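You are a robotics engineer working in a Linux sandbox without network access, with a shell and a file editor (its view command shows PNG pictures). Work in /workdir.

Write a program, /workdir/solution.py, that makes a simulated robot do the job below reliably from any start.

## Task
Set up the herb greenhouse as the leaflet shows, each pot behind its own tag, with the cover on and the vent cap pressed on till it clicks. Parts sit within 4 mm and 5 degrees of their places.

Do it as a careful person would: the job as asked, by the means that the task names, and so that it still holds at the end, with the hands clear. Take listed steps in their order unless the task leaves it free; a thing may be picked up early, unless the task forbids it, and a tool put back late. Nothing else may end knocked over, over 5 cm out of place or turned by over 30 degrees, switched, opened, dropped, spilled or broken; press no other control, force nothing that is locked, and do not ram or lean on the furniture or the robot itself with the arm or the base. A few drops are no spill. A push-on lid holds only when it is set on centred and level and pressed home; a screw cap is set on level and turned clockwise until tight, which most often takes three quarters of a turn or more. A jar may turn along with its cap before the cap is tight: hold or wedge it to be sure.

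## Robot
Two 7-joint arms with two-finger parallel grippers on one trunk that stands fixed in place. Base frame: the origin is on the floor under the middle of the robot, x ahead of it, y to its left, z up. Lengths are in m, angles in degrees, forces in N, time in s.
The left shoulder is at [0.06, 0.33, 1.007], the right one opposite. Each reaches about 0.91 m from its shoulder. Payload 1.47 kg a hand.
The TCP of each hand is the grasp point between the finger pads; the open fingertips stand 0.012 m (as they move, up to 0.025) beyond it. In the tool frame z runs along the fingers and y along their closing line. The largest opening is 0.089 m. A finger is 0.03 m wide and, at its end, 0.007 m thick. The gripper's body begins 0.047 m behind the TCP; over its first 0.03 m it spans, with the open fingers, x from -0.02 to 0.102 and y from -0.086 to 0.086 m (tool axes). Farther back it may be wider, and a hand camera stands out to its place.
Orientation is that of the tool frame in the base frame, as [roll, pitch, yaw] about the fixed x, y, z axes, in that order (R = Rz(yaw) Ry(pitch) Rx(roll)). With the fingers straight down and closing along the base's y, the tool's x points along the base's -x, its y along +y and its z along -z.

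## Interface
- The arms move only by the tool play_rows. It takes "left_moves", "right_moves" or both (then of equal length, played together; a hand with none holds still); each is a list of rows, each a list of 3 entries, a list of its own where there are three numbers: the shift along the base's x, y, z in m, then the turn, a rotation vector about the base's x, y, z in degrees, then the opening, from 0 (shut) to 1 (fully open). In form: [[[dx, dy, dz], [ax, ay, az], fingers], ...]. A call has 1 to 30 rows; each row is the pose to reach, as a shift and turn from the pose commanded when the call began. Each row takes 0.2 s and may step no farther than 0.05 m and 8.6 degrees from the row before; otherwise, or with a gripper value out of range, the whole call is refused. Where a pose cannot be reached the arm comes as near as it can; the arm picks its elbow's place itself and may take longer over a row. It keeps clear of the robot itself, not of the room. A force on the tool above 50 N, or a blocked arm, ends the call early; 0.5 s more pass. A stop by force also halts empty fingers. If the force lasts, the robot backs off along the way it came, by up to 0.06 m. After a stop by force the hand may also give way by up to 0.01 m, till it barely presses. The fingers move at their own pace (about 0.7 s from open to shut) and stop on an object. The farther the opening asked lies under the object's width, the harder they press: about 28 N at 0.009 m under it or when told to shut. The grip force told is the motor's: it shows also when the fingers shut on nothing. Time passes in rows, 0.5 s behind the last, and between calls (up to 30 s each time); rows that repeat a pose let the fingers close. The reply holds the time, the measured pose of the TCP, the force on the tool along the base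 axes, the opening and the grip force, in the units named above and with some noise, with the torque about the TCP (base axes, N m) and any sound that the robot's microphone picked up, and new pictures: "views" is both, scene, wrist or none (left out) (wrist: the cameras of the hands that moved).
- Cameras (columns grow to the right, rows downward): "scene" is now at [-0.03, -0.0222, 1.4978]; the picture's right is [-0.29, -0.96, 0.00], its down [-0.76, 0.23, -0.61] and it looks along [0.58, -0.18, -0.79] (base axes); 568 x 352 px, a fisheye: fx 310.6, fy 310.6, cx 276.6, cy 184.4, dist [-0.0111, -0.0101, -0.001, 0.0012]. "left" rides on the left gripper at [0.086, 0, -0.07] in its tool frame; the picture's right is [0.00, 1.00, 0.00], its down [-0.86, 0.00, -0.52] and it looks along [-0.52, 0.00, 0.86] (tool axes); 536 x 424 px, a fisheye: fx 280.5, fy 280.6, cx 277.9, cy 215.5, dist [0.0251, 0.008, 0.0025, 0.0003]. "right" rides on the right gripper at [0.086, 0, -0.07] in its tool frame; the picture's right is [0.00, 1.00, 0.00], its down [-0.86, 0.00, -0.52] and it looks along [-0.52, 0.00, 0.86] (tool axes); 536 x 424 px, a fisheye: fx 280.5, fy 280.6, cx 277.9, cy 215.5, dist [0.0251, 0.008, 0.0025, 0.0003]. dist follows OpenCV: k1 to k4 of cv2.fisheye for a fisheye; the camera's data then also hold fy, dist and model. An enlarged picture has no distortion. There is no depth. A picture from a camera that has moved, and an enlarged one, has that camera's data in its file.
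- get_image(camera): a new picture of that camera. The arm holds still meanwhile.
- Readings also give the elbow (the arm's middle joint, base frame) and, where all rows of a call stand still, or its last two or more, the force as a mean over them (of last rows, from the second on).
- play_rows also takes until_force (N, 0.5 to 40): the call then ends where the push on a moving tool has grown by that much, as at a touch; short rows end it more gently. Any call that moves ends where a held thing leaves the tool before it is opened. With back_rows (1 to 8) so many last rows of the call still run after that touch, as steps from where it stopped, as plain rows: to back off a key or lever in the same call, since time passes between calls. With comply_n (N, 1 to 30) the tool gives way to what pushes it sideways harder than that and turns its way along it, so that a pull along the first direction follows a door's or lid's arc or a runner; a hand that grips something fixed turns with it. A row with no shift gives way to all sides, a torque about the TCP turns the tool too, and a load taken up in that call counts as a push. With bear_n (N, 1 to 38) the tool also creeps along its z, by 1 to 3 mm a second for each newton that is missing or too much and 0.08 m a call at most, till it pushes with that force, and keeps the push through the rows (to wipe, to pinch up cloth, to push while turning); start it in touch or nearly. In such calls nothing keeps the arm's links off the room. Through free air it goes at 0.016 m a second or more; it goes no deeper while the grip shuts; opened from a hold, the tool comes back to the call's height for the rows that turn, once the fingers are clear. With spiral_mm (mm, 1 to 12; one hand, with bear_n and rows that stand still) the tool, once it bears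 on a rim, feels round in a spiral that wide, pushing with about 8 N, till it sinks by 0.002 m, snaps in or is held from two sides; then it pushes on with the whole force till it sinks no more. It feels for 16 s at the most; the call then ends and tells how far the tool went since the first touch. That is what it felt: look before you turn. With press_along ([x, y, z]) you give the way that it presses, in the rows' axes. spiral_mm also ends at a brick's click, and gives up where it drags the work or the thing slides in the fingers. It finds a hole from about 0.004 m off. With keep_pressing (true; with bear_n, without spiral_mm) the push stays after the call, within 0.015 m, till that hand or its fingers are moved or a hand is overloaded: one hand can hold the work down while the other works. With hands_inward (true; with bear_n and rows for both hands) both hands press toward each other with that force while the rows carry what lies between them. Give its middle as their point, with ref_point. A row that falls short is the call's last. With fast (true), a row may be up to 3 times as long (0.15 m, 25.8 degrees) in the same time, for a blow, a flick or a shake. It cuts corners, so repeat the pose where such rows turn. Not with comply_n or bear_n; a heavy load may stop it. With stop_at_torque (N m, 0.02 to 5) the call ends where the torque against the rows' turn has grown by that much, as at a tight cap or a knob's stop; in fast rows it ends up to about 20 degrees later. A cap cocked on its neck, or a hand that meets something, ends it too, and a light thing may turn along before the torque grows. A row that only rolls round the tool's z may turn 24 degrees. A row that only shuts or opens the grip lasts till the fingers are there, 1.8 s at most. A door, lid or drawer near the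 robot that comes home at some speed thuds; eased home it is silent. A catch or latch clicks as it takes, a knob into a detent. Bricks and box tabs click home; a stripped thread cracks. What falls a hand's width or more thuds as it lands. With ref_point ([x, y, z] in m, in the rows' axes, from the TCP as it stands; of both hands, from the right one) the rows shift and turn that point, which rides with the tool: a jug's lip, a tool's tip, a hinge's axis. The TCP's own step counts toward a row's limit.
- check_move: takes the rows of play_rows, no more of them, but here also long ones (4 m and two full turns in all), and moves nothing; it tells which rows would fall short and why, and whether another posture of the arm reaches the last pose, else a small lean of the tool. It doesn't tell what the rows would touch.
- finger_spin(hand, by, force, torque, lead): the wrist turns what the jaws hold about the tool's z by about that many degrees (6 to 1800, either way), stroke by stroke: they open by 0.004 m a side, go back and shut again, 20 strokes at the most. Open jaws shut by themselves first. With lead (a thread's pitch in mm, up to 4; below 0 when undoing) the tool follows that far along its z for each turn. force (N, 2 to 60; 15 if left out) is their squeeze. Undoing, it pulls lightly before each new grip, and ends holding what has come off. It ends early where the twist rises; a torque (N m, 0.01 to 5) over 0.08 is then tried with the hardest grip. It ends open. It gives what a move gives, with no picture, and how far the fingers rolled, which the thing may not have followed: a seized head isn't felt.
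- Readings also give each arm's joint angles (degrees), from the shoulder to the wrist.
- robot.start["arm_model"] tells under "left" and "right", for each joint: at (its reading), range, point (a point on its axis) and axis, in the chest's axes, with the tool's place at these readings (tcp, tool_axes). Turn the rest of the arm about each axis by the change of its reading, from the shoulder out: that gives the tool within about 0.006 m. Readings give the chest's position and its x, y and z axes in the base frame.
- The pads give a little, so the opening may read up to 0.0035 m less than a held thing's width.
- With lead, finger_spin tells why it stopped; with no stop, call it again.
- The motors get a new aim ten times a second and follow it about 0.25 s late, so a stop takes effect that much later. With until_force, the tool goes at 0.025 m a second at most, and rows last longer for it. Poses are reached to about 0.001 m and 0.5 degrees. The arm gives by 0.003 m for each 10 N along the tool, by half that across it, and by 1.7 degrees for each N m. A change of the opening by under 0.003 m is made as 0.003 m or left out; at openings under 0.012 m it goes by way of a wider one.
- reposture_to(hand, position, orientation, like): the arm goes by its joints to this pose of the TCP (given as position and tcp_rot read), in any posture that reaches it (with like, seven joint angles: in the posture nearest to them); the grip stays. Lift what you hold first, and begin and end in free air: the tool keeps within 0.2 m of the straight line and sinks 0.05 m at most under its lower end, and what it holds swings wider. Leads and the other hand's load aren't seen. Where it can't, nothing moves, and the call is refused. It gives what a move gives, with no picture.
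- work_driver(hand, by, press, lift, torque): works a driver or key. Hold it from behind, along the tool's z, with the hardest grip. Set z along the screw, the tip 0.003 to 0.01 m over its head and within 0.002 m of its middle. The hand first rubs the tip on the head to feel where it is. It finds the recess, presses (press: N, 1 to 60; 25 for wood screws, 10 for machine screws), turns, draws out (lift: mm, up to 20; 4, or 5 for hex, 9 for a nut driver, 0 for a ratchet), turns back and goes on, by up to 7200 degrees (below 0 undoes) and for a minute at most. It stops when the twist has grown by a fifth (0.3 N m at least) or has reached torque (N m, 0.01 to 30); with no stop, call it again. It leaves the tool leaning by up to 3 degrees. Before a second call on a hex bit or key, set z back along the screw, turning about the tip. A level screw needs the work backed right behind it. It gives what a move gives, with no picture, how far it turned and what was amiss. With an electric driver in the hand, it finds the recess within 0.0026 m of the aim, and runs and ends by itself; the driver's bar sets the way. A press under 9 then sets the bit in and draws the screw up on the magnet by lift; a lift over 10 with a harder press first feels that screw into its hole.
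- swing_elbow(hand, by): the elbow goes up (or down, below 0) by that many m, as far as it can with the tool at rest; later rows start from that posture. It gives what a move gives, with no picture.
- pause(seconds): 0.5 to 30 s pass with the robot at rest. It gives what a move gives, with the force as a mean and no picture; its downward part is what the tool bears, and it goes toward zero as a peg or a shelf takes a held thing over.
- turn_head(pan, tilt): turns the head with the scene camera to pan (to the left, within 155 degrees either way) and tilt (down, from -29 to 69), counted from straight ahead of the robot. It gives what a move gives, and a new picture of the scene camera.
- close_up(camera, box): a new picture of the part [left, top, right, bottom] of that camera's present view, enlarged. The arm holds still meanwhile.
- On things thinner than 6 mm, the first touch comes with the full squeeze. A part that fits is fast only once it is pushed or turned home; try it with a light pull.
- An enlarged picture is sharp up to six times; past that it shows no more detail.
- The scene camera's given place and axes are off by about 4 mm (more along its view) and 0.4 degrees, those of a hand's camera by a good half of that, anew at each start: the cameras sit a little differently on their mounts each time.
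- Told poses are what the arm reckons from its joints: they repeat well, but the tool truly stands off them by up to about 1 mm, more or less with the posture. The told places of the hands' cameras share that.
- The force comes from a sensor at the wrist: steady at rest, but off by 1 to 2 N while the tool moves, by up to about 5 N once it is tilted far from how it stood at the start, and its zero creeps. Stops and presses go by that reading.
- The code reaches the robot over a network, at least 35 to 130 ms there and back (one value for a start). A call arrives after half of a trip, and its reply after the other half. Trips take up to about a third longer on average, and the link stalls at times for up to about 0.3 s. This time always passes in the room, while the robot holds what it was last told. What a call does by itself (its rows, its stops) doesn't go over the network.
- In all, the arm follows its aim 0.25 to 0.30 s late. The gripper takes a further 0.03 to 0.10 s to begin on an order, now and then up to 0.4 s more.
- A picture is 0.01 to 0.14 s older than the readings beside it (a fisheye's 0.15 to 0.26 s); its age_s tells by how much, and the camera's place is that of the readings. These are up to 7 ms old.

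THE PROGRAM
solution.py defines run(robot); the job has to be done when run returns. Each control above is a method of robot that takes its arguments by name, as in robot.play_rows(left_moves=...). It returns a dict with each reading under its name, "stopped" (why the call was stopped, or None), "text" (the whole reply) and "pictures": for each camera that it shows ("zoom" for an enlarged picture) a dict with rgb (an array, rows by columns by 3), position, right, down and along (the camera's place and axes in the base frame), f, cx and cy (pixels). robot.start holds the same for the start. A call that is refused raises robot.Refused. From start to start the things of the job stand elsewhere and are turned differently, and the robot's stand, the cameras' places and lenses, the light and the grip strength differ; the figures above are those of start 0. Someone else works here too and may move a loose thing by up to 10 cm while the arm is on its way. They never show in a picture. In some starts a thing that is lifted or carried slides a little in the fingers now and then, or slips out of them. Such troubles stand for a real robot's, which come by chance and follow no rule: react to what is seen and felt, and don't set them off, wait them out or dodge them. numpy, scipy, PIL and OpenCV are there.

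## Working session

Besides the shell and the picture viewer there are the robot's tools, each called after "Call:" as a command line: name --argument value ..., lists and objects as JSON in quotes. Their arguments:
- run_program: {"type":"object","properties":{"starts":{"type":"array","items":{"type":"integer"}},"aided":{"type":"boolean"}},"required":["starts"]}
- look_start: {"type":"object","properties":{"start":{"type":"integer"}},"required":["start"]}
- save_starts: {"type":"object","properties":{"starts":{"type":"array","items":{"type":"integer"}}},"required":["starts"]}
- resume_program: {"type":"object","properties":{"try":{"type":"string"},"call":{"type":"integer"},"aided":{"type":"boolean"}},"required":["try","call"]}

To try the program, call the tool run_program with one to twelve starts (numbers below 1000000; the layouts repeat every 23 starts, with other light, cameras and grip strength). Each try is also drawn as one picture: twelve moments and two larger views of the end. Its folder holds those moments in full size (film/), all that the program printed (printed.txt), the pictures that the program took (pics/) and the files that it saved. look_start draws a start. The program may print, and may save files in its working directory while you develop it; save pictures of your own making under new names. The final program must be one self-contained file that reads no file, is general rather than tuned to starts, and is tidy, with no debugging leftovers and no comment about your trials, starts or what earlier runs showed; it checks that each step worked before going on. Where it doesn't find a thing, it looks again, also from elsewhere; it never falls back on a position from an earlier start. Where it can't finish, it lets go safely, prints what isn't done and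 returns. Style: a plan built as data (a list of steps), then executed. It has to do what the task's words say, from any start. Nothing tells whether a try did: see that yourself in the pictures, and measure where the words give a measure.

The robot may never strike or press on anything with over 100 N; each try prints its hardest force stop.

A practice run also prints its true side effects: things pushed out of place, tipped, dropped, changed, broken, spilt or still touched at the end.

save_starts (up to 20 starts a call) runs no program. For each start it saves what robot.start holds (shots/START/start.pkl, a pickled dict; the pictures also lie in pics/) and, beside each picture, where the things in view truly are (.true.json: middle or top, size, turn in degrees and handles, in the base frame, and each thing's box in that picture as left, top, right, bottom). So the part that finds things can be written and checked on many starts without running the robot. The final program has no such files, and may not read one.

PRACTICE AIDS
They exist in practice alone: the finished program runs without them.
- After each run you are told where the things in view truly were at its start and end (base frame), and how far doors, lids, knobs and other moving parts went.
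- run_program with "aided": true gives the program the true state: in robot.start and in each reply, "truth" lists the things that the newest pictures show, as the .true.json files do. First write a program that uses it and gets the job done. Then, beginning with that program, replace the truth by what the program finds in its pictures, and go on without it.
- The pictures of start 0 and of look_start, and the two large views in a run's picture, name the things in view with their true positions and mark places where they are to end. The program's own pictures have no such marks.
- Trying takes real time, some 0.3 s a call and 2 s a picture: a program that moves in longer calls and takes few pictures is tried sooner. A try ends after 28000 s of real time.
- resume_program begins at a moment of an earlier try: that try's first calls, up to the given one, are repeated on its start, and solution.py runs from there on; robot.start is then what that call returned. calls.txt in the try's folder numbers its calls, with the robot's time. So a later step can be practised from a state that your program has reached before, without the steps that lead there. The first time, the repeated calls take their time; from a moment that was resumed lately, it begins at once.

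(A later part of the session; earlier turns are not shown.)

Call:
run_program --starts '[1000,1001,1002,1003,1004,1005,1006,1007,1008,1009,1010,1011]'

```text
start 1000: the program ran to its end; ended at 491 s after 262 calls; force stops 0; side effects: none; picture: runs/057_start1000/film.png
truly, at the start (base frame, m): herb trough middle [0.719, 0.108, 0.771], turned -98.0 degrees; pot deck middle [0.676, -0.139, 0.777], turned 1.0 degrees; basil pot middle [0.673, 0.341, 0.789], turned -89.0 degrees; basil tag middle [0.762, 0.443, 0.775], turned -89.0 degrees; chives pot middle [0.763, 0.343, 0.789], turned -39.0 degrees; chives tag middle [0.632, 0.441, 0.775], turned -89.0 degrees; sage pot middle [0.583, 0.331, 0.789], turned 7.0 degrees; sage tag middle [0.697, 0.442, 0.775], turned -89.0 degrees; clear cover middle [0.678, -0.27, 0.798], turned 1.0 degrees; vent cap middle [0.571, 0.44, 0.757], turned -89.0 degrees
truly, at the end (base frame, m): herb trough middle [0.719, 0.108, 0.771], turned -98.0 degrees; pot deck middle [0.72, 0.109, 0.805], turned -98.0 degrees; basil pot middle [0.745, 0.184, 0.793], turned -99.0 degrees; basil tag middle [0.696, 0.191, 0.807], turned -98.0 degrees; chives pot middle [0.734, 0.108, 0.793], turned -36.0 degrees; chives tag middle [0.685, 0.113, 0.807], turned -98.0 degrees; sage pot middle [0.724, 0.03, 0.793], turned -14.0 degrees; sage tag middle [0.674, 0.037, 0.807], turned -98.0 degrees; clear cover middle [0.719, 0.11, 0.842], turned 82.0 degrees; vent cap middle [0.719, 0.11, 0.889], turned -81.0 degrees; left herb greenhouse board middle [0.687, 0.387, 0.758], turned -89.0 degrees
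The greenhouse is set up.

start 1001: the program ran to its end; ended at 491 s after 273 calls; force stops 0; side effects: none; picture: runs/057_start1001/film.png
truly, at the start (base frame, m): herb trough middle [0.739, 0.005, 0.771], turned -94.0 degrees; pot deck middle [0.687, -0.24, 0.777], turned 5.0 degrees; basil pot middle [0.676, 0.24, 0.789], turned -88.0 degrees; basil tag middle [0.764, 0.343, 0.775], turned -88.0 degrees; chives pot middle [0.766, 0.243, 0.789], turned -38.0 degrees; chives tag middle [0.634, 0.339, 0.775], turned -88.0 degrees; sage pot middle [0.586, 0.238, 0.789], turned 12.0 degrees; sage tag middle [0.699, 0.341, 0.775], turned -88.0 degrees; clear cover middle [0.698, -0.371, 0.798], turned 5.0 degrees; vent cap middle [0.574, 0.338, 0.757], turned -88.0 degrees; right herb greenhouse board middle [0.693, -0.305, 0.751], turned -85.0 degrees
truly, at the end (base frame, m): herb trough middle [0.739, 0.005, 0.771], turned -94.0 degrees; pot deck middle [0.739, 0.005, 0.805], turned -94.0 degrees; basil pot middle [0.759, 0.083, 0.793], turned -77.0 degrees; basil tag middle [0.709, 0.085, 0.807], turned -94.0 degrees; chives pot middle [0.754, 0.004, 0.793], turned 1.0 degrees; chives tag middle [0.704, 0.008, 0.807], turned -94.0 degrees; sage pot middle [0.747, -0.073, 0.793], turned 25.0 degrees; sage tag middle [0.697, -0.07, 0.807], turned -95.0 degrees; clear cover middle [0.74, 0.005, 0.842], turned 86.0 degrees; vent cap middle [0.74, 0.005, 0.889], turned -47.0 degrees; right herb greenhouse board middle [0.693, -0.305, 0.751], turned -85.0 degrees
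hang the chives pot in its hole: the chives pot is no longer where it was
The greenhouse is set up.

start 1002: the program ran to its end; ended at 483 s after 262 calls; force stops 0; side effects: none; picture: runs/057_start1002/film.png
truly, at the start (base frame, m): herb trough middle [0.709, 0.103, 0.771], turned -91.0 degrees; pot deck middle [0.687, -0.15, 0.777], turned 1.0 degrees; basil pot middle [0.687, 0.341, 0.789], turned -91.0 degrees; basil tag middle [0.779, 0.44, 0.775], turned -91.0 degrees; chives pot middle [0.777, 0.34, 0.789], turned -41.0 degrees; chives tag middle [0.649, 0.442, 0.775], turned -91.0 degrees; sage pot middle [0.597, 0.343, 0.789], turned 9.0 degrees; sage tag middle [0.714, 0.441, 0.775], turned -91.0 degrees; clear cover middle [0.69, -0.281, 0.798], turned 1.0 degrees; vent cap middle [0.579, 0.453, 0.757], turned -123.0 degrees
truly, at the end (base frame, m): herb trough middle [0.709, 0.103, 0.771], turned -91.0 degrees; pot deck middle [0.71, 0.104, 0.805], turned -91.0 degrees; basil pot middle [0.725, 0.182, 0.793], turned -90.0 degrees; basil tag middle [0.675, 0.183, 0.807], turned -91.0 degrees; chives pot middle [0.724, 0.104, 0.793], turned -37.0 degrees; chives tag middle [0.674, 0.105, 0.807], turned -91.0 degrees; sage pot middle [0.723, 0.027, 0.793], turned 12.0 degrees; sage tag middle [0.673, 0.027, 0.807], turned -90.0 degrees; clear cover middle [0.709, 0.105, 0.842], turned 89.0 degrees; vent cap middle [0.709, 0.105, 0.889], turned -113.0 degrees; left herb greenhouse board middle [0.703, 0.386, 0.758], turned -91.0 degrees
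The greenhouse is set up.

start 1003: the program ran to its end; ended at 464 s after 261 calls; force stops 0; side effects: none; picture: runs/057_start1003/film.png
truly, at the start (base frame, m): herb trough middle [0.707, 0.005, 0.771], turned -93.0 degrees; pot deck middle [0.672, -0.232, 0.777], turned 0.0 degrees; basil pot middle [0.673, 0.24, 0.789], turned -92.0 degrees; basil tag middle [0.767, 0.337, 0.775], turned -92.0 degrees; chives pot middle [0.763, 0.237, 0.789], turned -42.0 degrees; chives tag middle [0.637, 0.341, 0.775], turned -92.0 degrees; sage pot middle [0.583, 0.243, 0.789], turned 8.0 degrees; sage tag middle [0.702, 0.339, 0.775], turned -92.0 degrees; clear cover middle [0.671, -0.363, 0.798], turned 0.0 degrees; vent cap middle [0.561, 0.344, 0.757], turned 117.0 degrees; right herb greenhouse board middle [0.672, -0.297, 0.751], turned -90.0 degrees
truly, at the end (base frame, m): herb trough middle [0.707, 0.005, 0.771], turned -93.0 degrees; pot deck middle [0.708, 0.006, 0.805], turned -93.0 degrees; basil pot middle [0.726, 0.082, 0.793], turned -93.0 degrees; basil tag middle [0.676, 0.085, 0.807], turned -93.0 degrees; chives pot middle [0.722, 0.005, 0.793], turned -46.0 degrees; chives tag middle [0.672, 0.007, 0.807], turned -93.0 degrees; sage pot middle [0.718, -0.073, 0.793], turned 6.0 degrees; sage tag middle [0.668, -0.07, 0.807], turned -93.0 degrees; clear cover middle [0.708, 0.006, 0.842], turned 87.0 degrees; vent cap middle [0.708, 0.006, 0.889], turned 129.0 degrees; right herb greenhouse board middle [0.672, -0.297, 0.751], turned -90.0 degrees
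The greenhouse is set up.

start 1004: the program ran to its end; ended at 536 s after 287 calls; force stops 0; side effects: none; picture: runs/057_start1004/film.png
truly, at the start (base frame, m): herb trough middle [0.715, -0.004, 0.771], turned -78.0 degrees; pot deck middle [0.677, -0.244, 0.777], turned -2.0 degrees; basil pot middle [0.675, 0.24, 0.789], turned -90.0 degrees; basil tag middle [0.766, 0.34, 0.775], turned -90.0 degrees; chives pot middle [0.765, 0.24, 0.789], turned -40.0 degrees; chives tag middle [0.636, 0.34, 0.775], turned -90.0 degrees; sage pot middle [0.585, 0.24, 0.789], turned 10.0 degrees; sage tag middle [0.701, 0.34, 0.775], turned -90.0 degrees; clear cover middle [0.672, -0.375, 0.798], turned -2.0 degrees; vent cap middle [0.575, 0.34, 0.757], turned -90.0 degrees; right herb greenhouse board middle [0.674, -0.309, 0.751], turned -92.0 degrees
truly, at the end (base frame, m): herb trough middle [0.715, -0.004, 0.771], turned -78.0 degrees; pot deck middle [0.715, -0.003, 0.805], turned -78.0 degrees; basil pot middle [0.713, 0.076, 0.793], turned -77.0 degrees; basil tag middle [0.664, 0.065, 0.807], turned -78.0 degrees; chives pot middle [0.729, -0.001, 0.793], turned -43.0 degrees; chives tag middle [0.681, -0.011, 0.807], turned -78.0 degrees; sage pot middle [0.746, -0.077, 0.793], turned 41.0 degrees; sage tag middle [0.697, -0.087, 0.807], turned -78.0 degrees; clear cover middle [0.716, -0.003, 0.842], turned 102.0 degrees; vent cap middle [0.716, -0.003, 0.889], turned -166.0 degrees; right herb greenhouse board middle [0.674, -0.309, 0.751], turned -92.0 degrees
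hang the sage pot in its hole: the sage pot is no longer where it was
set the cap on the vent: the cap slipped out of the fingers
The greenhouse is set up.

start 1005: the program ran to its end; ended at 504 s after 283 calls; force stops 0; side effects: none; picture: runs/057_start1005/film.png
truly, at the start (base frame, m): herb trough middle [0.725, -0.057, 0.771], turned -92.0 degrees; pot deck middle [0.69, -0.301, 0.777], turned 0.0 degrees; basil pot middle [0.675, 0.19, 0.789], turned -90.0 degrees; basil tag middle [0.766, 0.29, 0.775], turned -90.0 degrees; chives pot middle [0.765, 0.19, 0.789], turned -40.0 degrees; chives tag middle [0.636, 0.29, 0.775], turned -90.0 degrees; sage pot middle [0.585, 0.19, 0.789], turned 10.0 degrees; sage tag middle [0.701, 0.29, 0.775], turned -90.0 degrees; clear cover middle [0.691, -0.432, 0.798], turned 0.0 degrees; vent cap middle [0.564, 0.279, 0.757], turned -134.0 degrees; left herb greenhouse board middle [0.69, 0.235, 0.758], turned -90.0 degrees
truly, at the end (base frame, m): herb trough middle [0.725, -0.057, 0.771], turned -92.0 degrees; pot deck middle [0.726, -0.058, 0.805], turned -92.0 degrees; basil pot middle [0.743, 0.019, 0.793], turned -75.0 degrees; basil tag middle [0.693, 0.02, 0.807], turned -92.0 degrees; chives pot middle [0.741, -0.059, 0.793], turned -42.0 degrees; chives tag middle [0.69, -0.057, 0.807], turned -92.0 degrees; sage pot middle [0.738, -0.136, 0.793], turned 0.0 degrees; sage tag middle [0.688, -0.135, 0.807], turned -93.0 degrees; clear cover middle [0.726, -0.057, 0.843], turned 88.0 degrees; vent cap middle [0.726, -0.057, 0.889], turned -135.0 degrees; right herb greenhouse board middle [0.69, -0.366, 0.751], turned -90.0 degrees
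hang the basil pot in its hole: the basil pot slipped out of the fingers
The greenhouse is set up.

start 1006: the program ran to its end; ended at 524 s after 280 calls; force stops 0; side effects: none; picture: runs/057_start1006/film.png
truly, at the start (base frame, m): herb trough middle [0.713, -0.005, 0.771], turned -78.0 degrees; pot deck middle [0.695, -0.244, 0.777], turned -5.0 degrees; basil pot middle [0.675, 0.24, 0.789], turned -90.0 degrees; basil tag middle [0.766, 0.34, 0.775], turned -90.0 degrees; chives pot middle [0.765, 0.24, 0.789], turned -40.0 degrees; chives tag middle [0.636, 0.34, 0.775], turned -90.0 degrees; sage pot middle [0.585, 0.24, 0.789], turned 10.0 degrees; sage tag middle [0.701, 0.34, 0.775], turned -90.0 degrees; clear cover middle [0.683, -0.375, 0.798], turned -5.0 degrees; vent cap middle [0.599, 0.336, 0.757], turned 82.0 degrees
truly, at the end (base frame, m): herb trough middle [0.713, -0.005, 0.771], turned -78.0 degrees; pot deck middle [0.714, -0.005, 0.805], turned -78.0 degrees; basil pot middle [0.713, 0.074, 0.793], turned -78.0 degrees; basil tag middle [0.663, 0.065, 0.807], turned -79.0 degrees; chives pot middle [0.729, -0.001, 0.793], turned -44.0 degrees; chives tag middle [0.679, -0.011, 0.807], turned -78.0 degrees; sage pot middle [0.745, -0.077, 0.793], turned 9.0 degrees; sage tag middle [0.695, -0.089, 0.807], turned -78.0 degrees; clear cover middle [0.713, -0.005, 0.843], turned 102.0 degrees; vent cap middle [0.713, -0.005, 0.889], turned 49.0 degrees; right herb greenhouse board middle [0.689, -0.309, 0.751], turned -95.0 degrees
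The greenhouse is set up.

start 1007: the program ran to its end; ended at 528 s after 295 calls; force stops 0; side effects: none; picture: runs/057_start1007/film.png
truly, at the start (base frame, m): herb trough middle [0.696, 0.008, 0.771], turned -92.0 degrees; pot deck middle [0.694, -0.23, 0.777], turned -6.0 degrees; basil pot middle [0.675, 0.24, 0.789], turned -90.0 degrees; basil tag middle [0.766, 0.34, 0.775], turned -90.0 degrees; chives pot middle [0.765, 0.24, 0.789], turned -40.0 degrees; chives tag middle [0.636, 0.34, 0.775], turned -90.0 degrees; sage pot middle [0.585, 0.24, 0.789], turned 10.0 degrees; sage tag middle [0.701, 0.34, 0.775], turned -90.0 degrees; clear cover middle [0.681, -0.361, 0.798], turned -6.0 degrees; vent cap middle [0.575, 0.34, 0.757], turned -90.0 degrees; right herb greenhouse board middle [0.687, -0.295, 0.751], turned -96.0 degrees
truly, at the end (base frame, m): herb trough middle [0.772, 0.001, 0.771], turned -89.0 degrees; pot deck middle [0.773, 0.002, 0.805], turned -89.0 degrees; basil pot middle [0.787, 0.081, 0.793], turned -74.0 degrees; basil tag middle [0.737, 0.079, 0.807], turned -90.0 degrees; chives pot middle [0.788, 0.002, 0.793], turned -21.0 degrees; chives tag middle [0.738, 0.001, 0.807], turned -89.0 degrees; sage pot middle [0.788, -0.075, 0.793], turned 30.0 degrees; sage tag middle [0.738, -0.076, 0.807], turned -90.0 degrees; clear cover middle [0.773, 0.003, 0.842], turned 91.0 degrees; vent cap middle [0.773, 0.003, 0.889], turned -65.0 degrees
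feel for the table: the trough is no longer where it was
The greenhouse is set up.

start 1008: the program ran to its end; ended at 560 s after 296 calls; force stops 0; side effects: none; picture: runs/057_start1008/film.png
truly, at the start (base frame, m): herb trough middle [0.703, -0.002, 0.771], turned -105.0 degrees; pot deck middle [0.682, -0.234, 0.777], turned -1.0 degrees; basil pot middle [0.668, 0.241, 0.789], turned -88.0 degrees; basil tag middle [0.756, 0.344, 0.775], turned -88.0 degrees; chives pot middle [0.758, 0.244, 0.789], turned -38.0 degrees; chives tag middle [0.626, 0.34, 0.775], turned -88.0 degrees; sage pot middle [0.561, 0.23, 0.789], turned 68.0 degrees; sage tag middle [0.691, 0.342, 0.775], turned -88.0 degrees; clear cover middle [0.68, -0.365, 0.798], turned -1.0 degrees; vent cap middle [0.578, 0.354, 0.757], turned -174.0 degrees; right herb greenhouse board middle [0.681, -0.299, 0.751], turned -91.0 degrees
truly, at the end (base frame, m): herb trough middle [0.703, -0.002, 0.771], turned -105.0 degrees; pot deck middle [0.704, -0.001, 0.805], turned -105.0 degrees; basil pot middle [0.738, 0.071, 0.793], turned -86.0 degrees; basil tag middle [0.689, 0.083, 0.807], turned -105.0 degrees; chives pot middle [0.718, -0.004, 0.793], turned -38.0 degrees; chives tag middle [0.67, 0.008, 0.807], turned -105.0 degrees; sage pot middle [0.697, -0.079, 0.793], turned 68.0 degrees; sage tag middle [0.65, -0.067, 0.807], turned -105.0 degrees; clear cover middle [0.705, -0.002, 0.842], turned 75.0 degrees; vent cap middle [0.705, -0.002, 0.889], turned -174.0 degrees; right herb greenhouse board middle [0.681, -0.299, 0.751], turned -91.0 degrees
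hang the chives pot in its hole: the chives pot slipped out of the fingers
The greenhouse is set up.

start 1009: the program ran to its end; ended at 566 s after 310 calls; force stops 0; side effects: none; picture: runs/057_start1009/film.png
truly, at the start (base frame, m): herb trough middle [0.711, 0.001, 0.771], turned -92.0 degrees; pot deck middle [0.69, -0.236, 0.777], turned 5.0 degrees; basil pot middle [0.669, 0.235, 0.789], turned -86.0 degrees; basil tag middle [0.752, 0.342, 0.775], turned -86.0 degrees; chives pot middle [0.759, 0.242, 0.789], turned -36.0 degrees; chives tag middle [0.622, 0.332, 0.775], turned -86.0 degrees; sage pot middle [0.579, 0.229, 0.789], turned 14.0 degrees; sage tag middle [0.687, 0.337, 0.775], turned -86.0 degrees; clear cover middle [0.701, -0.367, 0.798], turned 5.0 degrees; vent cap middle [0.559, 0.337, 0.757], turned -11.0 degrees; left herb greenhouse board middle [0.681, 0.281, 0.758], turned -86.0 degrees; right herb greenhouse board middle [0.696, -0.301, 0.751], turned -85.0 degrees
truly, at the end (base frame, m): herb trough middle [0.711, 0.001, 0.771], turned -92.0 degrees; pot deck middle [0.711, 0.001, 0.805], turned -92.0 degrees; basil pot middle [0.728, 0.078, 0.793], turned -73.0 degrees; basil tag middle [0.679, 0.08, 0.807], turned -92.0 degrees; chives pot middle [0.726, 0.0, 0.793], turned -33.0 degrees; chives tag middle [0.676, 0.002, 0.807], turned -92.0 degrees; sage pot middle [0.722, -0.076, 0.793], turned 7.0 degrees; sage tag middle [0.673, -0.075, 0.807], turned -93.0 degrees; clear cover middle [0.712, 0.002, 0.842], turned 88.0 degrees; vent cap middle [0.712, 0.002, 0.889], turned 18.0 degrees
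stick the sage tag in its slot: the sage tag slipped out of the fingers
The greenhouse is set up.

start 1010: the program ran to its end; ended at 496 s after 280 calls; force stops 0; side effects: none; picture: runs/057_start1010/film.png
truly, at the start (base frame, m): herb trough middle [0.702, -0.038, 0.771], turned -89.0 degrees; pot deck middle [0.699, -0.296, 0.777], turned 2.0 degrees; basil pot middle [0.671, 0.192, 0.789], turned -89.0 degrees; basil tag middle [0.76, 0.294, 0.775], turned -89.0 degrees; chives pot middle [0.773, 0.194, 0.789], turned 156.0 degrees; chives tag middle [0.63, 0.291, 0.775], turned -89.0 degrees; sage pot middle [0.584, 0.178, 0.789], turned -108.0 degrees; sage tag middle [0.695, 0.292, 0.775], turned -89.0 degrees; clear cover middle [0.704, -0.427, 0.798], turned 2.0 degrees; vent cap middle [0.579, 0.275, 0.757], turned 6.0 degrees; left herb greenhouse board middle [0.686, 0.237, 0.758], turned -89.0 degrees
truly, at the end (base frame, m): herb trough middle [0.634, -0.026, 0.771], turned -90.0 degrees; pot deck middle [0.635, -0.026, 0.805], turned -90.0 degrees; basil pot middle [0.649, 0.052, 0.793], turned -90.0 degrees; basil tag middle [0.6, 0.052, 0.807], turned -91.0 degrees; chives pot middle [0.649, -0.026, 0.793], turned 154.0 degrees; chives tag middle [0.599, -0.026, 0.807], turned -91.0 degrees; sage pot middle [0.648, -0.104, 0.793], turned -123.0 degrees; sage tag middle [0.598, -0.104, 0.807], turned -91.0 degrees; clear cover middle [0.634, -0.026, 0.842], turned 89.0 degrees; vent cap middle [0.634, -0.026, 0.889], turned 22.0 degrees; right herb greenhouse board middle [0.702, -0.361, 0.751], turned -88.0 degrees
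feel for the table: the trough is no longer where it was
The greenhouse is set up.

start 1011: the program ran to its end; ended at 520 s after 276 calls; force stops 0; side effects: none; picture: runs/057_start1011/film.png
truly, at the start (base frame, m): herb trough middle [0.734, -0.005, 0.771], turned -74.0 degrees; pot deck middle [0.698, -0.252, 0.777], turned -7.0 degrees; basil pot middle [0.675, 0.24, 0.789], turned -90.0 degrees; basil tag middle [0.766, 0.34, 0.775], turned -90.0 degrees; chives pot middle [0.765, 0.24, 0.789], turned -40.0 degrees; chives tag middle [0.636, 0.34, 0.775], turned -90.0 degrees; sage pot middle [0.585, 0.24, 0.789], turned 10.0 degrees; sage tag middle [0.701, 0.34, 0.775], turned -90.0 degrees; clear cover middle [0.683, -0.382, 0.798], turned -7.0 degrees; vent cap middle [0.586, 0.329, 0.757], turned -41.0 degrees; right herb greenhouse board middle [0.691, -0.317, 0.751], turned -97.0 degrees
truly, at the end (base frame, m): herb trough middle [0.734, -0.005, 0.771], turned -74.0 degrees; pot deck middle [0.735, -0.005, 0.805], turned -74.0 degrees; basil pot middle [0.728, 0.074, 0.793], turned -90.0 degrees; basil tag middle [0.679, 0.059, 0.807], turned -75.0 degrees; chives pot middle [0.749, -0.003, 0.793], turned -40.0 degrees; chives tag middle [0.701, -0.016, 0.807], turned -74.0 degrees; sage pot middle [0.769, -0.077, 0.793], turned 13.0 degrees; sage tag middle [0.721, -0.09, 0.807], turned 106.0 degrees; clear cover middle [0.735, -0.005, 0.842], turned -74.0 degrees; vent cap middle [0.735, -0.005, 0.889], turned -116.0 degrees; right herb greenhouse board middle [0.691, -0.317, 0.751], turned -97.0 degrees
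The greenhouse is set up.
```

```bash
cd /workdir && cmp solution.py old/solution_057.py && cmp solution.py runs/057_start1000/solution.py && echo same && python3 - <<'E'
from PIL import Image, ImageDraw
import glob
W,H=400,300
im=Image.new('RGB',(4*W,3*H)); en=Image.new('RGB',(4*W,3*H))
for i,s in enumerate(range(1000,1012)):
    d=f'runs/057_start{s}'
    z=sorted(glob.glob(d+'/pics/0[01]?_zoom.png'))[4]
    p=Image.open(z).convert('RGB'); p.thumbnail((W,H)); ImageDraw.Draw(p).text((4,4),str(s),fill=(255,0,0)); im.paste(p,(i%4*W,i//4*H))
    z=sorted(glob.glob(d+'/pics/*_zoom.png')+glob.glob(d+'/pics/*_left.png'))[-1]
    f=Image.open(sorted(glob.glob(d+'/film/11_*.png'))[0]).convert('RGB').crop((190,30,510,270)).resize((W,H),Image.LANCZOS); ImageDraw.Draw(f).text((4,4),str(s),fill=(255,0,0)); en.paste(f,(i%4*W,i//4*H))
im.save('tmp/m.png'); en.save('tmp/m2.png')
E
```

```text
same
```

View /workdir/tmp/m.png

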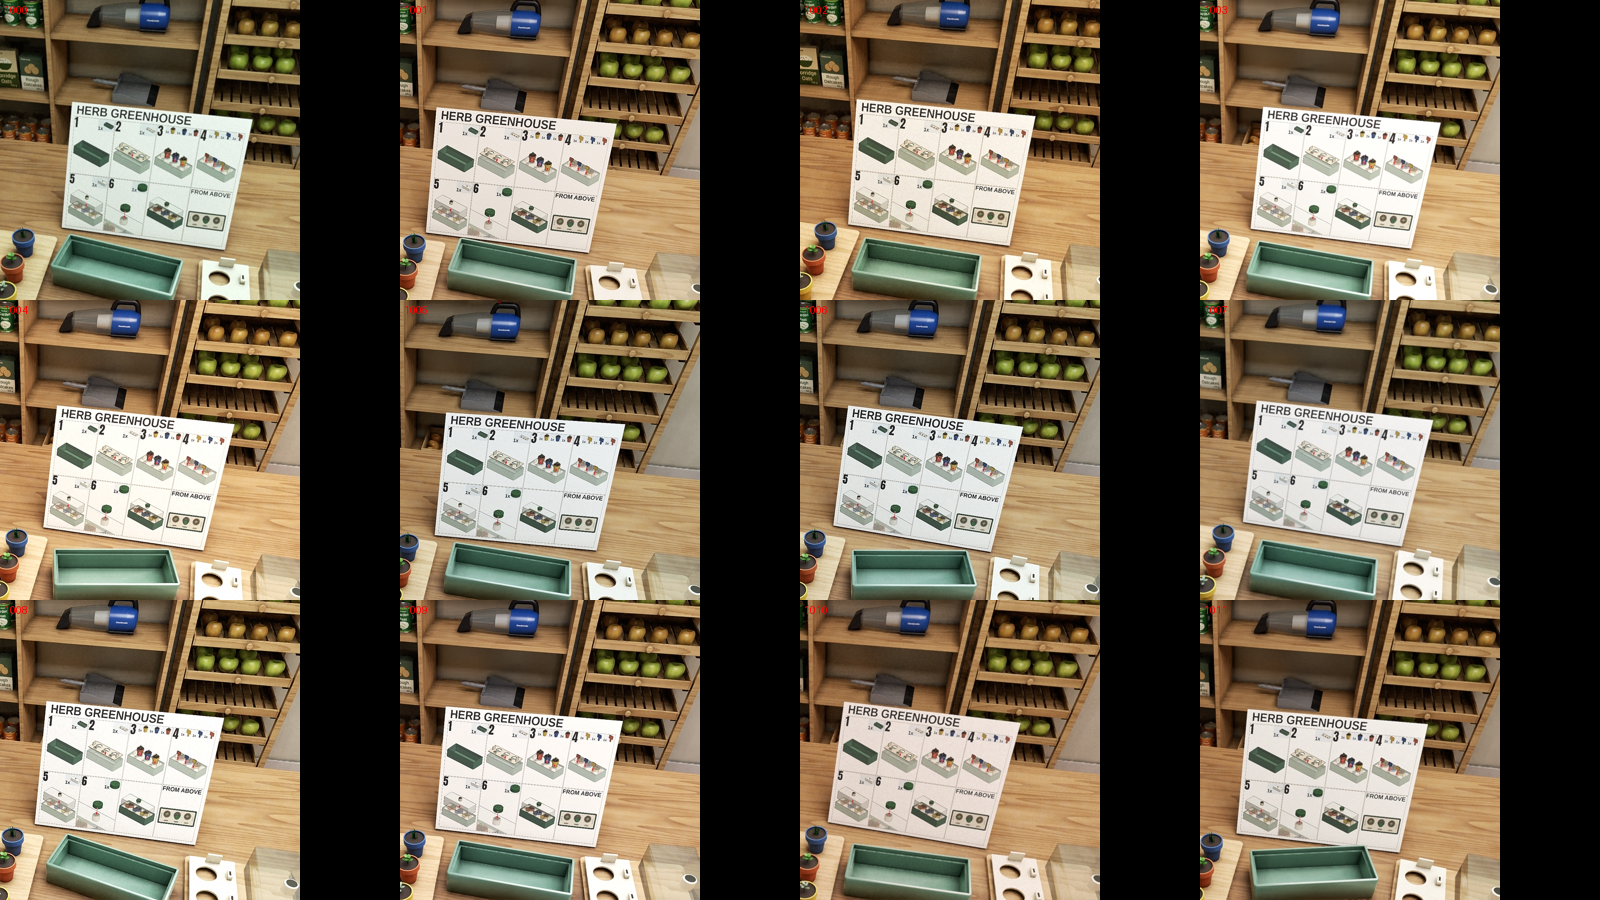

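View /workdir/tmp/m2.png

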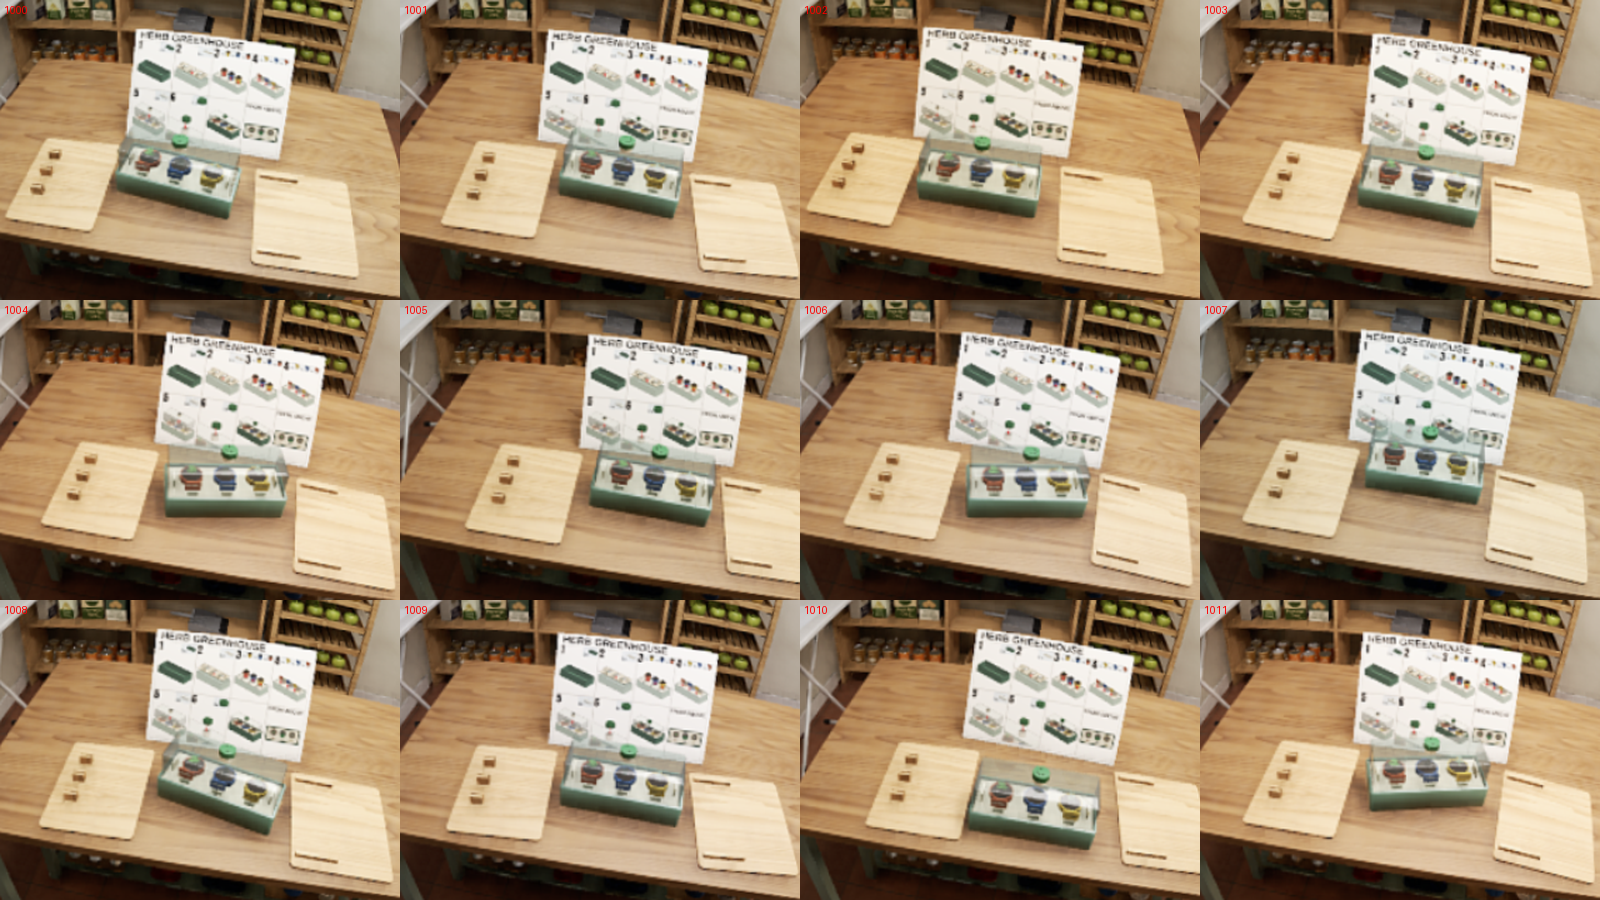

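Call:
run_program --starts '[1012,1013,1014,1015,1016,1017,1018,1019,1020,1021,1022]'

```text
start 1012: the program ran to its end; ended at 485 s after 272 calls; force stops 0; side effects: none; picture: runs/058_start1012/film.png
truly, at the start (base frame, m): herb trough middle [0.725, 0.005, 0.771], turned -96.0 degrees; pot deck middle [0.669, -0.237, 0.777], turned 2.0 degrees; basil pot middle [0.675, 0.24, 0.789], turned -90.0 degrees; basil tag middle [0.766, 0.34, 0.775], turned -90.0 degrees; chives pot middle [0.765, 0.24, 0.789], turned -40.0 degrees; chives tag middle [0.636, 0.34, 0.775], turned -90.0 degrees; sage pot middle [0.565, 0.239, 0.789], turned -156.0 degrees; sage tag middle [0.701, 0.34, 0.775], turned -90.0 degrees; clear cover middle [0.675, -0.368, 0.798], turned 2.0 degrees; vent cap middle [0.575, 0.34, 0.757], turned -90.0 degrees
truly, at the end (base frame, m): herb trough middle [0.725, 0.005, 0.771], turned -96.0 degrees; pot deck middle [0.726, 0.006, 0.805], turned -96.0 degrees; basil pot middle [0.748, 0.082, 0.793], turned -80.0 degrees; basil tag middle [0.699, 0.087, 0.807], turned -96.0 degrees; chives pot middle [0.741, 0.005, 0.793], turned -48.0 degrees; chives tag middle [0.691, 0.01, 0.807], turned -96.0 degrees; sage pot middle [0.732, -0.073, 0.793], turned -165.0 degrees; sage tag middle [0.683, -0.067, 0.807], turned -96.0 degrees; clear cover middle [0.725, 0.007, 0.842], turned 84.0 degrees; vent cap middle [0.725, 0.007, 0.889], turned -97.0 degrees; right herb greenhouse board middle [0.672, -0.302, 0.751], turned -88.0 degrees
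stick the sage tag in its slot: the sage tag slipped out of the fingers
The greenhouse is set up.

start 1013: the program ran to its end; ended at 471 s after 258 calls; force stops 0; side effects: none; picture: runs/058_start1013/film.png
truly, at the start (base frame, m): herb trough middle [0.714, 0.098, 0.771], turned -86.0 degrees; pot deck middle [0.705, -0.159, 0.777], turned 0.0 degrees; basil pot middle [0.665, 0.344, 0.789], turned -92.0 degrees; basil tag middle [0.76, 0.44, 0.775], turned -92.0 degrees; chives pot middle [0.755, 0.34, 0.789], turned -42.0 degrees; chives tag middle [0.63, 0.445, 0.775], turned -92.0 degrees; sage pot middle [0.576, 0.347, 0.789], turned 8.0 degrees; sage tag middle [0.695, 0.443, 0.775], turned -92.0 degrees; clear cover middle [0.706, -0.29, 0.798], turned 0.0 degrees; vent cap middle [0.569, 0.447, 0.757], turned -92.0 degrees; left herb greenhouse board middle [0.682, 0.388, 0.758], turned -92.0 degrees
truly, at the end (base frame, m): herb trough middle [0.714, 0.098, 0.771], turned -86.0 degrees; pot deck middle [0.715, 0.097, 0.805], turned -86.0 degrees; basil pot middle [0.723, 0.176, 0.793], turned -95.0 degrees; basil tag middle [0.673, 0.172, 0.807], turned -86.0 degrees; chives pot middle [0.729, 0.098, 0.793], turned -38.0 degrees; chives tag middle [0.679, 0.094, 0.807], turned -86.0 degrees; sage pot middle [0.735, 0.021, 0.793], turned 13.0 degrees; sage tag middle [0.685, 0.017, 0.807], turned -86.0 degrees; clear cover middle [0.714, 0.098, 0.842], turned 94.0 degrees; vent cap middle [0.714, 0.098, 0.889], turned -88.0 degrees; left herb greenhouse board middle [0.682, 0.388, 0.758], turned -92.0 degrees
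The greenhouse is set up.

start 1014: the program ran to its end; ended at 483 s after 259 calls; force stops 0; side effects: none; picture: runs/058_start1014/film.png
truly, at the start (base frame, m): herb trough middle [0.693, 0.056, 0.771], turned -100.0 degrees; pot deck middle [0.706, -0.203, 0.777], turned -2.0 degrees; basil pot middle [0.675, 0.29, 0.789], turned -90.0 degrees; basil tag middle [0.765, 0.39, 0.775], turned -90.0 degrees; chives pot middle [0.76, 0.275, 0.789], turned -4.0 degrees; chives tag middle [0.635, 0.39, 0.775], turned -90.0 degrees; sage pot middle [0.585, 0.29, 0.789], turned 10.0 degrees; sage tag middle [0.7, 0.39, 0.775], turned -90.0 degrees; clear cover middle [0.702, -0.334, 0.798], turned -2.0 degrees; vent cap middle [0.575, 0.39, 0.757], turned -90.0 degrees; left herb greenhouse board middle [0.69, 0.335, 0.758], turned -90.0 degrees; right herb greenhouse board middle [0.704, -0.268, 0.751], turned -92.0 degrees
truly, at the end (base frame, m): herb trough middle [0.693, 0.055, 0.771], turned -100.0 degrees; pot deck middle [0.694, 0.055, 0.805], turned -100.0 degrees; basil pot middle [0.72, 0.13, 0.793], turned -84.0 degrees; basil tag middle [0.672, 0.137, 0.807], turned -100.0 degrees; chives pot middle [0.708, 0.053, 0.793], turned 1.0 degrees; chives tag middle [0.659, 0.061, 0.807], turned -100.0 degrees; sage pot middle [0.694, -0.024, 0.793], turned 16.0 degrees; sage tag middle [0.646, -0.016, 0.807], turned -100.0 degrees; clear cover middle [0.694, 0.056, 0.842], turned 80.0 degrees; vent cap middle [0.694, 0.056, 0.889], turned -99.0 degrees; left herb greenhouse board middle [0.69, 0.335, 0.758], turned -90.0 degrees
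The greenhouse is set up.

start 1015: the program ran to its end; ended at 596 s after 314 calls; force stops 0; side effects: none; picture: runs/058_start1015/film.png
truly, at the start (base frame, m): herb trough middle [0.696, -0.007, 0.771], turned -101.0 degrees; pot deck middle [0.676, -0.257, 0.777], turned 4.0 degrees; basil pot middle [0.677, 0.241, 0.789], turned -92.0 degrees; basil tag middle [0.771, 0.338, 0.775], turned -92.0 degrees; chives pot middle [0.767, 0.238, 0.789], turned -42.0 degrees; chives tag middle [0.641, 0.342, 0.775], turned -92.0 degrees; sage pot middle [0.587, 0.244, 0.789], turned 8.0 degrees; sage tag middle [0.706, 0.34, 0.775], turned -92.0 degrees; clear cover middle [0.684, -0.388, 0.798], turned 4.0 degrees; vent cap middle [0.58, 0.344, 0.757], turned -92.0 degrees; left herb greenhouse board middle [0.693, 0.286, 0.758], turned -92.0 degrees
truly, at the end (base frame, m): herb trough middle [0.696, -0.007, 0.771], turned -101.0 degrees; pot deck middle [0.696, -0.007, 0.805], turned -101.0 degrees; basil pot middle [0.725, 0.067, 0.793], turned -86.0 degrees; basil tag middle [0.676, 0.076, 0.807], turned -101.0 degrees; chives pot middle [0.71, -0.01, 0.793], turned -40.0 degrees; chives tag middle [0.661, -0.001, 0.807], turned -100.0 degrees; sage pot middle [0.696, -0.085, 0.793], turned -3.0 degrees; sage tag middle [0.647, -0.077, 0.807], turned -101.0 degrees; clear cover middle [0.697, -0.006, 0.843], turned 79.0 degrees; vent cap middle [0.697, -0.006, 0.889], turned -86.0 degrees; right herb greenhouse board middle [0.68, -0.322, 0.751], turned -86.0 degrees
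set the cap on the vent: the cap slipped out of the fingers
The greenhouse is set up.

start 1016: the program ran to its end; ended at 686 s after 337 calls; force stops 0; side effects: none; picture: runs/058_start1016/film.png
truly, at the start (base frame, m): herb trough middle [0.704, -0.011, 0.771], turned -91.0 degrees; pot deck middle [0.701, -0.259, 0.777], turned -7.0 degrees; basil pot middle [0.682, 0.243, 0.789], turned -85.0 degrees; basil tag middle [0.764, 0.35, 0.775], turned -85.0 degrees; chives pot middle [0.771, 0.25, 0.789], turned -35.0 degrees; chives tag middle [0.634, 0.339, 0.775], turned -85.0 degrees; sage pot middle [0.577, 0.226, 0.789], turned 135.0 degrees; sage tag middle [0.699, 0.345, 0.775], turned -85.0 degrees; clear cover middle [0.685, -0.389, 0.798], turned -7.0 degrees; vent cap middle [0.574, 0.335, 0.757], turned -85.0 degrees; right herb greenhouse board middle [0.693, -0.324, 0.751], turned -97.0 degrees
truly, at the end (base frame, m): herb trough middle [0.704, -0.012, 0.771], turned -91.0 degrees; pot deck middle [0.705, -0.011, 0.805], turned -91.0 degrees; basil pot middle [0.72, 0.067, 0.793], turned -167.0 degrees; basil tag middle [0.671, 0.068, 0.807], turned -91.0 degrees; chives pot middle [0.719, -0.011, 0.793], turned -37.0 degrees; chives tag middle [0.67, -0.011, 0.807], turned -91.0 degrees; sage pot middle [0.718, -0.089, 0.793], turned 135.0 degrees; sage tag middle [0.668, -0.088, 0.807], turned -91.0 degrees; clear cover middle [0.706, -0.01, 0.842], turned 89.0 degrees; vent cap middle [0.706, -0.01, 0.889], turned -88.0 degrees; right herb greenhouse board middle [0.693, -0.324, 0.751], turned -97.0 degrees
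hang the basil pot in its hole: the basil pot slipped out of the fingers
The greenhouse is set up.

start 1017: the program ran to its end; ended at 544 s after 284 calls; force stops 0; side effects: none; picture: runs/058_start1017/film.png
truly, at the start (base frame, m): herb trough middle [0.706, 0.112, 0.771], turned -84.0 degrees; pot deck middle [0.696, -0.153, 0.777], turned -3.0 degrees; basil pot middle [0.675, 0.34, 0.789], turned -90.0 degrees; basil tag middle [0.765, 0.44, 0.775], turned -90.0 degrees; chives pot middle [0.75, 0.338, 0.789], turned -91.0 degrees; chives tag middle [0.635, 0.44, 0.775], turned -90.0 degrees; sage pot middle [0.585, 0.34, 0.789], turned 10.0 degrees; sage tag middle [0.7, 0.44, 0.775], turned -90.0 degrees; clear cover middle [0.69, -0.284, 0.798], turned -3.0 degrees; vent cap middle [0.575, 0.44, 0.757], turned -90.0 degrees
truly, at the end (base frame, m): herb trough middle [0.706, 0.112, 0.771], turned -84.0 degrees; pot deck middle [0.707, 0.112, 0.805], turned -84.0 degrees; basil pot middle [0.713, 0.191, 0.793], turned -83.0 degrees; basil tag middle [0.663, 0.186, 0.807], turned 96.0 degrees; chives pot middle [0.72, 0.114, 0.793], turned -84.0 degrees; chives tag middle [0.671, 0.109, 0.807], turned -84.0 degrees; sage pot middle [0.729, 0.036, 0.793], turned 19.0 degrees; sage tag middle [0.679, 0.031, 0.807], turned -84.0 degrees; clear cover middle [0.706, 0.113, 0.842], turned 96.0 degrees; vent cap middle [0.706, 0.113, 0.889], turned -84.0 degrees; left herb greenhouse board middle [0.69, 0.385, 0.758], turned -90.0 degrees
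stick the basil tag in its slot: the basil tag slipped out of the fingers
The greenhouse is set up.

start 1018: the program ran to its end; ended at 491 s after 273 calls; force stops 0; side effects: none; picture: runs/058_start1018/film.png
truly, at the start (base frame, m): herb trough middle [0.696, -0.005, 0.771], turned -91.0 degrees; pot deck middle [0.669, -0.236, 0.777], turned 2.0 degrees; basil pot middle [0.675, 0.24, 0.789], turned -90.0 degrees; basil tag middle [0.766, 0.34, 0.775], turned -90.0 degrees; chives pot middle [0.765, 0.24, 0.789], turned -40.0 degrees; chives tag middle [0.636, 0.34, 0.775], turned -90.0 degrees; sage pot middle [0.601, 0.229, 0.789], turned 81.0 degrees; sage tag middle [0.701, 0.34, 0.775], turned -90.0 degrees; clear cover middle [0.674, -0.367, 0.798], turned 2.0 degrees; vent cap middle [0.575, 0.34, 0.757], turned -90.0 degrees; left herb greenhouse board middle [0.69, 0.285, 0.758], turned -90.0 degrees; right herb greenhouse board middle [0.671, -0.301, 0.751], turned -88.0 degrees
truly, at the end (base frame, m): herb trough middle [0.696, -0.005, 0.771], turned -91.0 degrees; pot deck middle [0.697, -0.005, 0.805], turned -90.0 degrees; basil pot middle [0.712, 0.072, 0.793], turned -91.0 degrees; basil tag middle [0.662, 0.073, 0.807], turned -91.0 degrees; chives pot middle [0.711, -0.005, 0.793], turned -41.0 degrees; chives tag middle [0.661, -0.005, 0.807], turned -91.0 degrees; sage pot middle [0.71, -0.082, 0.793], turned 81.0 degrees; sage tag middle [0.66, -0.083, 0.807], turned -91.0 degrees; clear cover middle [0.696, -0.004, 0.842], turned 89.0 degrees; vent cap middle [0.696, -0.004, 0.889], turned -93.0 degrees; right herb greenhouse board middle [0.671, -0.301, 0.751], turned -88.0 degrees
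The greenhouse is set up.

start 1019: the program ran to its end; ended at 469 s after 257 calls; force stops 0; side effects: none; picture: runs/058_start1019/film.png
truly, at the start (base frame, m): herb trough middle [0.709, -0.002, 0.771], turned -100.0 degrees; pot deck middle [0.699, -0.239, 0.777], turned -1.0 degrees; basil pot middle [0.673, 0.243, 0.789], turned -89.0 degrees; basil tag middle [0.761, 0.345, 0.775], turned -89.0 degrees; chives pot middle [0.763, 0.245, 0.789], turned -39.0 degrees; chives tag middle [0.632, 0.342, 0.775], turned -89.0 degrees; sage pot middle [0.598, 0.236, 0.789], turned 26.0 degrees; sage tag middle [0.697, 0.344, 0.775], turned -89.0 degrees; clear cover middle [0.696, -0.37, 0.798], turned -1.0 degrees; vent cap middle [0.571, 0.341, 0.757], turned -89.0 degrees; left herb greenhouse board middle [0.687, 0.289, 0.758], turned -89.0 degrees
truly, at the end (base frame, m): herb trough middle [0.709, -0.002, 0.771], turned -100.0 degrees; pot deck middle [0.71, -0.003, 0.805], turned -100.0 degrees; basil pot middle [0.738, 0.072, 0.793], turned -98.0 degrees; basil tag middle [0.689, 0.081, 0.807], turned -101.0 degrees; chives pot middle [0.724, -0.006, 0.793], turned -35.0 degrees; chives tag middle [0.675, 0.003, 0.807], turned -100.0 degrees; sage pot middle [0.709, -0.081, 0.793], turned 18.0 degrees; sage tag middle [0.661, -0.073, 0.807], turned -101.0 degrees; clear cover middle [0.71, -0.002, 0.843], turned 80.0 degrees; vent cap middle [0.71, -0.002, 0.889], turned -69.0 degrees
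The greenhouse is set up.

start 1020: the program ran to its end; ended at 538 s after 289 calls; force stops 0; side effects: none; picture: runs/058_start1020/film.png
truly, at the start (base frame, m): herb trough middle [0.73, -0.014, 0.771], turned -85.0 degrees; pot deck middle [0.674, -0.248, 0.777], turned -1.0 degrees; basil pot middle [0.675, 0.24, 0.789], turned -90.0 degrees; basil tag middle [0.766, 0.34, 0.775], turned -90.0 degrees; chives pot middle [0.765, 0.24, 0.789], turned -40.0 degrees; chives tag middle [0.636, 0.34, 0.775], turned -90.0 degrees; sage pot middle [0.567, 0.224, 0.789], turned -36.0 degrees; sage tag middle [0.701, 0.34, 0.775], turned -90.0 degrees; clear cover middle [0.671, -0.379, 0.798], turned -1.0 degrees; vent cap middle [0.575, 0.34, 0.757], turned -90.0 degrees
truly, at the end (base frame, m): herb trough middle [0.73, -0.014, 0.771], turned -85.0 degrees; pot deck middle [0.73, -0.014, 0.805], turned -86.0 degrees; basil pot middle [0.738, 0.065, 0.793], turned -85.0 degrees; basil tag middle [0.688, 0.06, 0.807], turned -85.0 degrees; chives pot middle [0.744, -0.013, 0.793], turned -36.0 degrees; chives tag middle [0.695, -0.017, 0.807], turned -86.0 degrees; sage pot middle [0.75, -0.091, 0.793], turned -58.0 degrees; sage tag middle [0.701, -0.095, 0.807], turned -86.0 degrees; clear cover middle [0.731, -0.013, 0.842], turned 95.0 degrees; vent cap middle [0.731, -0.013, 0.889], turned -69.0 degrees; right herb greenhouse board middle [0.672, -0.313, 0.751], turned -91.0 degrees
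The greenhouse is set up.

start 1021: the program ran to its end; ended at 466 s after 255 calls; force stops 0; side effects: none; picture: runs/058_start1021/film.png
truly, at the start (base frame, m): herb trough middle [0.725, 0.092, 0.771], turned -82.0 degrees; pot deck middle [0.693, -0.152, 0.777], turned 2.0 degrees; basil pot middle [0.669, 0.338, 0.789], turned -88.0 degrees; basil tag middle [0.755, 0.441, 0.775], turned -88.0 degrees; chives pot middle [0.771, 0.329, 0.789], turned -146.0 degrees; chives tag middle [0.625, 0.436, 0.775], turned -88.0 degrees; sage pot middle [0.579, 0.334, 0.789], turned 12.0 degrees; sage tag middle [0.69, 0.439, 0.775], turned -88.0 degrees; clear cover middle [0.698, -0.283, 0.798], turned 2.0 degrees; vent cap middle [0.575, 0.418, 0.757], turned -61.0 degrees; left herb greenhouse board middle [0.682, 0.383, 0.758], turned -88.0 degrees
truly, at the end (base frame, m): herb trough middle [0.725, 0.092, 0.771], turned -82.0 degrees; pot deck middle [0.725, 0.092, 0.805], turned -82.0 degrees; basil pot middle [0.729, 0.172, 0.793], turned -84.0 degrees; basil tag middle [0.679, 0.165, 0.807], turned -82.0 degrees; chives pot middle [0.74, 0.094, 0.793], turned -153.0 degrees; chives tag middle [0.69, 0.088, 0.807], turned -82.0 degrees; sage pot middle [0.75, 0.017, 0.793], turned 23.0 degrees; sage tag middle [0.7, 0.01, 0.807], turned -83.0 degrees; clear cover middle [0.726, 0.093, 0.842], turned 98.0 degrees; vent cap middle [0.726, 0.093, 0.889], turned -124.0 degrees; left herb greenhouse board middle [0.682, 0.383, 0.758], turned -88.0 degrees
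The greenhouse is set up.

start 1022: the program ran to its end; ended at 466 s after 260 calls; force stops 0; side effects: none; picture: runs/058_start1022/film.png
truly, at the start (base frame, m): herb trough middle [0.718, -0.049, 0.771], turned -105.0 degrees; pot deck middle [0.699, -0.315, 0.777], turned -5.0 degrees; basil pot middle [0.675, 0.19, 0.789], turned -90.0 degrees; basil tag middle [0.765, 0.29, 0.775], turned -90.0 degrees; chives pot middle [0.779, 0.205, 0.789], turned 24.0 degrees; chives tag middle [0.635, 0.29, 0.775], turned -90.0 degrees; sage pot middle [0.585, 0.19, 0.789], turned 10.0 degrees; sage tag middle [0.7, 0.29, 0.775], turned -90.0 degrees; clear cover middle [0.689, -0.445, 0.798], turned -5.0 degrees; vent cap middle [0.581, 0.278, 0.757], turned -159.0 degrees; left herb greenhouse board middle [0.69, 0.235, 0.758], turned -90.0 degrees
truly, at the end (base frame, m): herb trough middle [0.718, -0.049, 0.771], turned -105.0 degrees; pot deck middle [0.719, -0.049, 0.805], turned -105.0 degrees; basil pot middle [0.752, 0.023, 0.793], turned -89.0 degrees; basil tag middle [0.704, 0.035, 0.807], turned -105.0 degrees; chives pot middle [0.732, -0.052, 0.793], turned 21.0 degrees; chives tag middle [0.684, -0.04, 0.807], turned -105.0 degrees; sage pot middle [0.712, -0.128, 0.793], turned 11.0 degrees; sage tag middle [0.664, -0.115, 0.807], turned -105.0 degrees; clear cover middle [0.719, -0.048, 0.842], turned 75.0 degrees; vent cap middle [0.719, -0.048, 0.889], turned -159.0 degrees; right herb greenhouse board middle [0.694, -0.38, 0.751], turned -95.0 degrees
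The greenhouse is set up.
```

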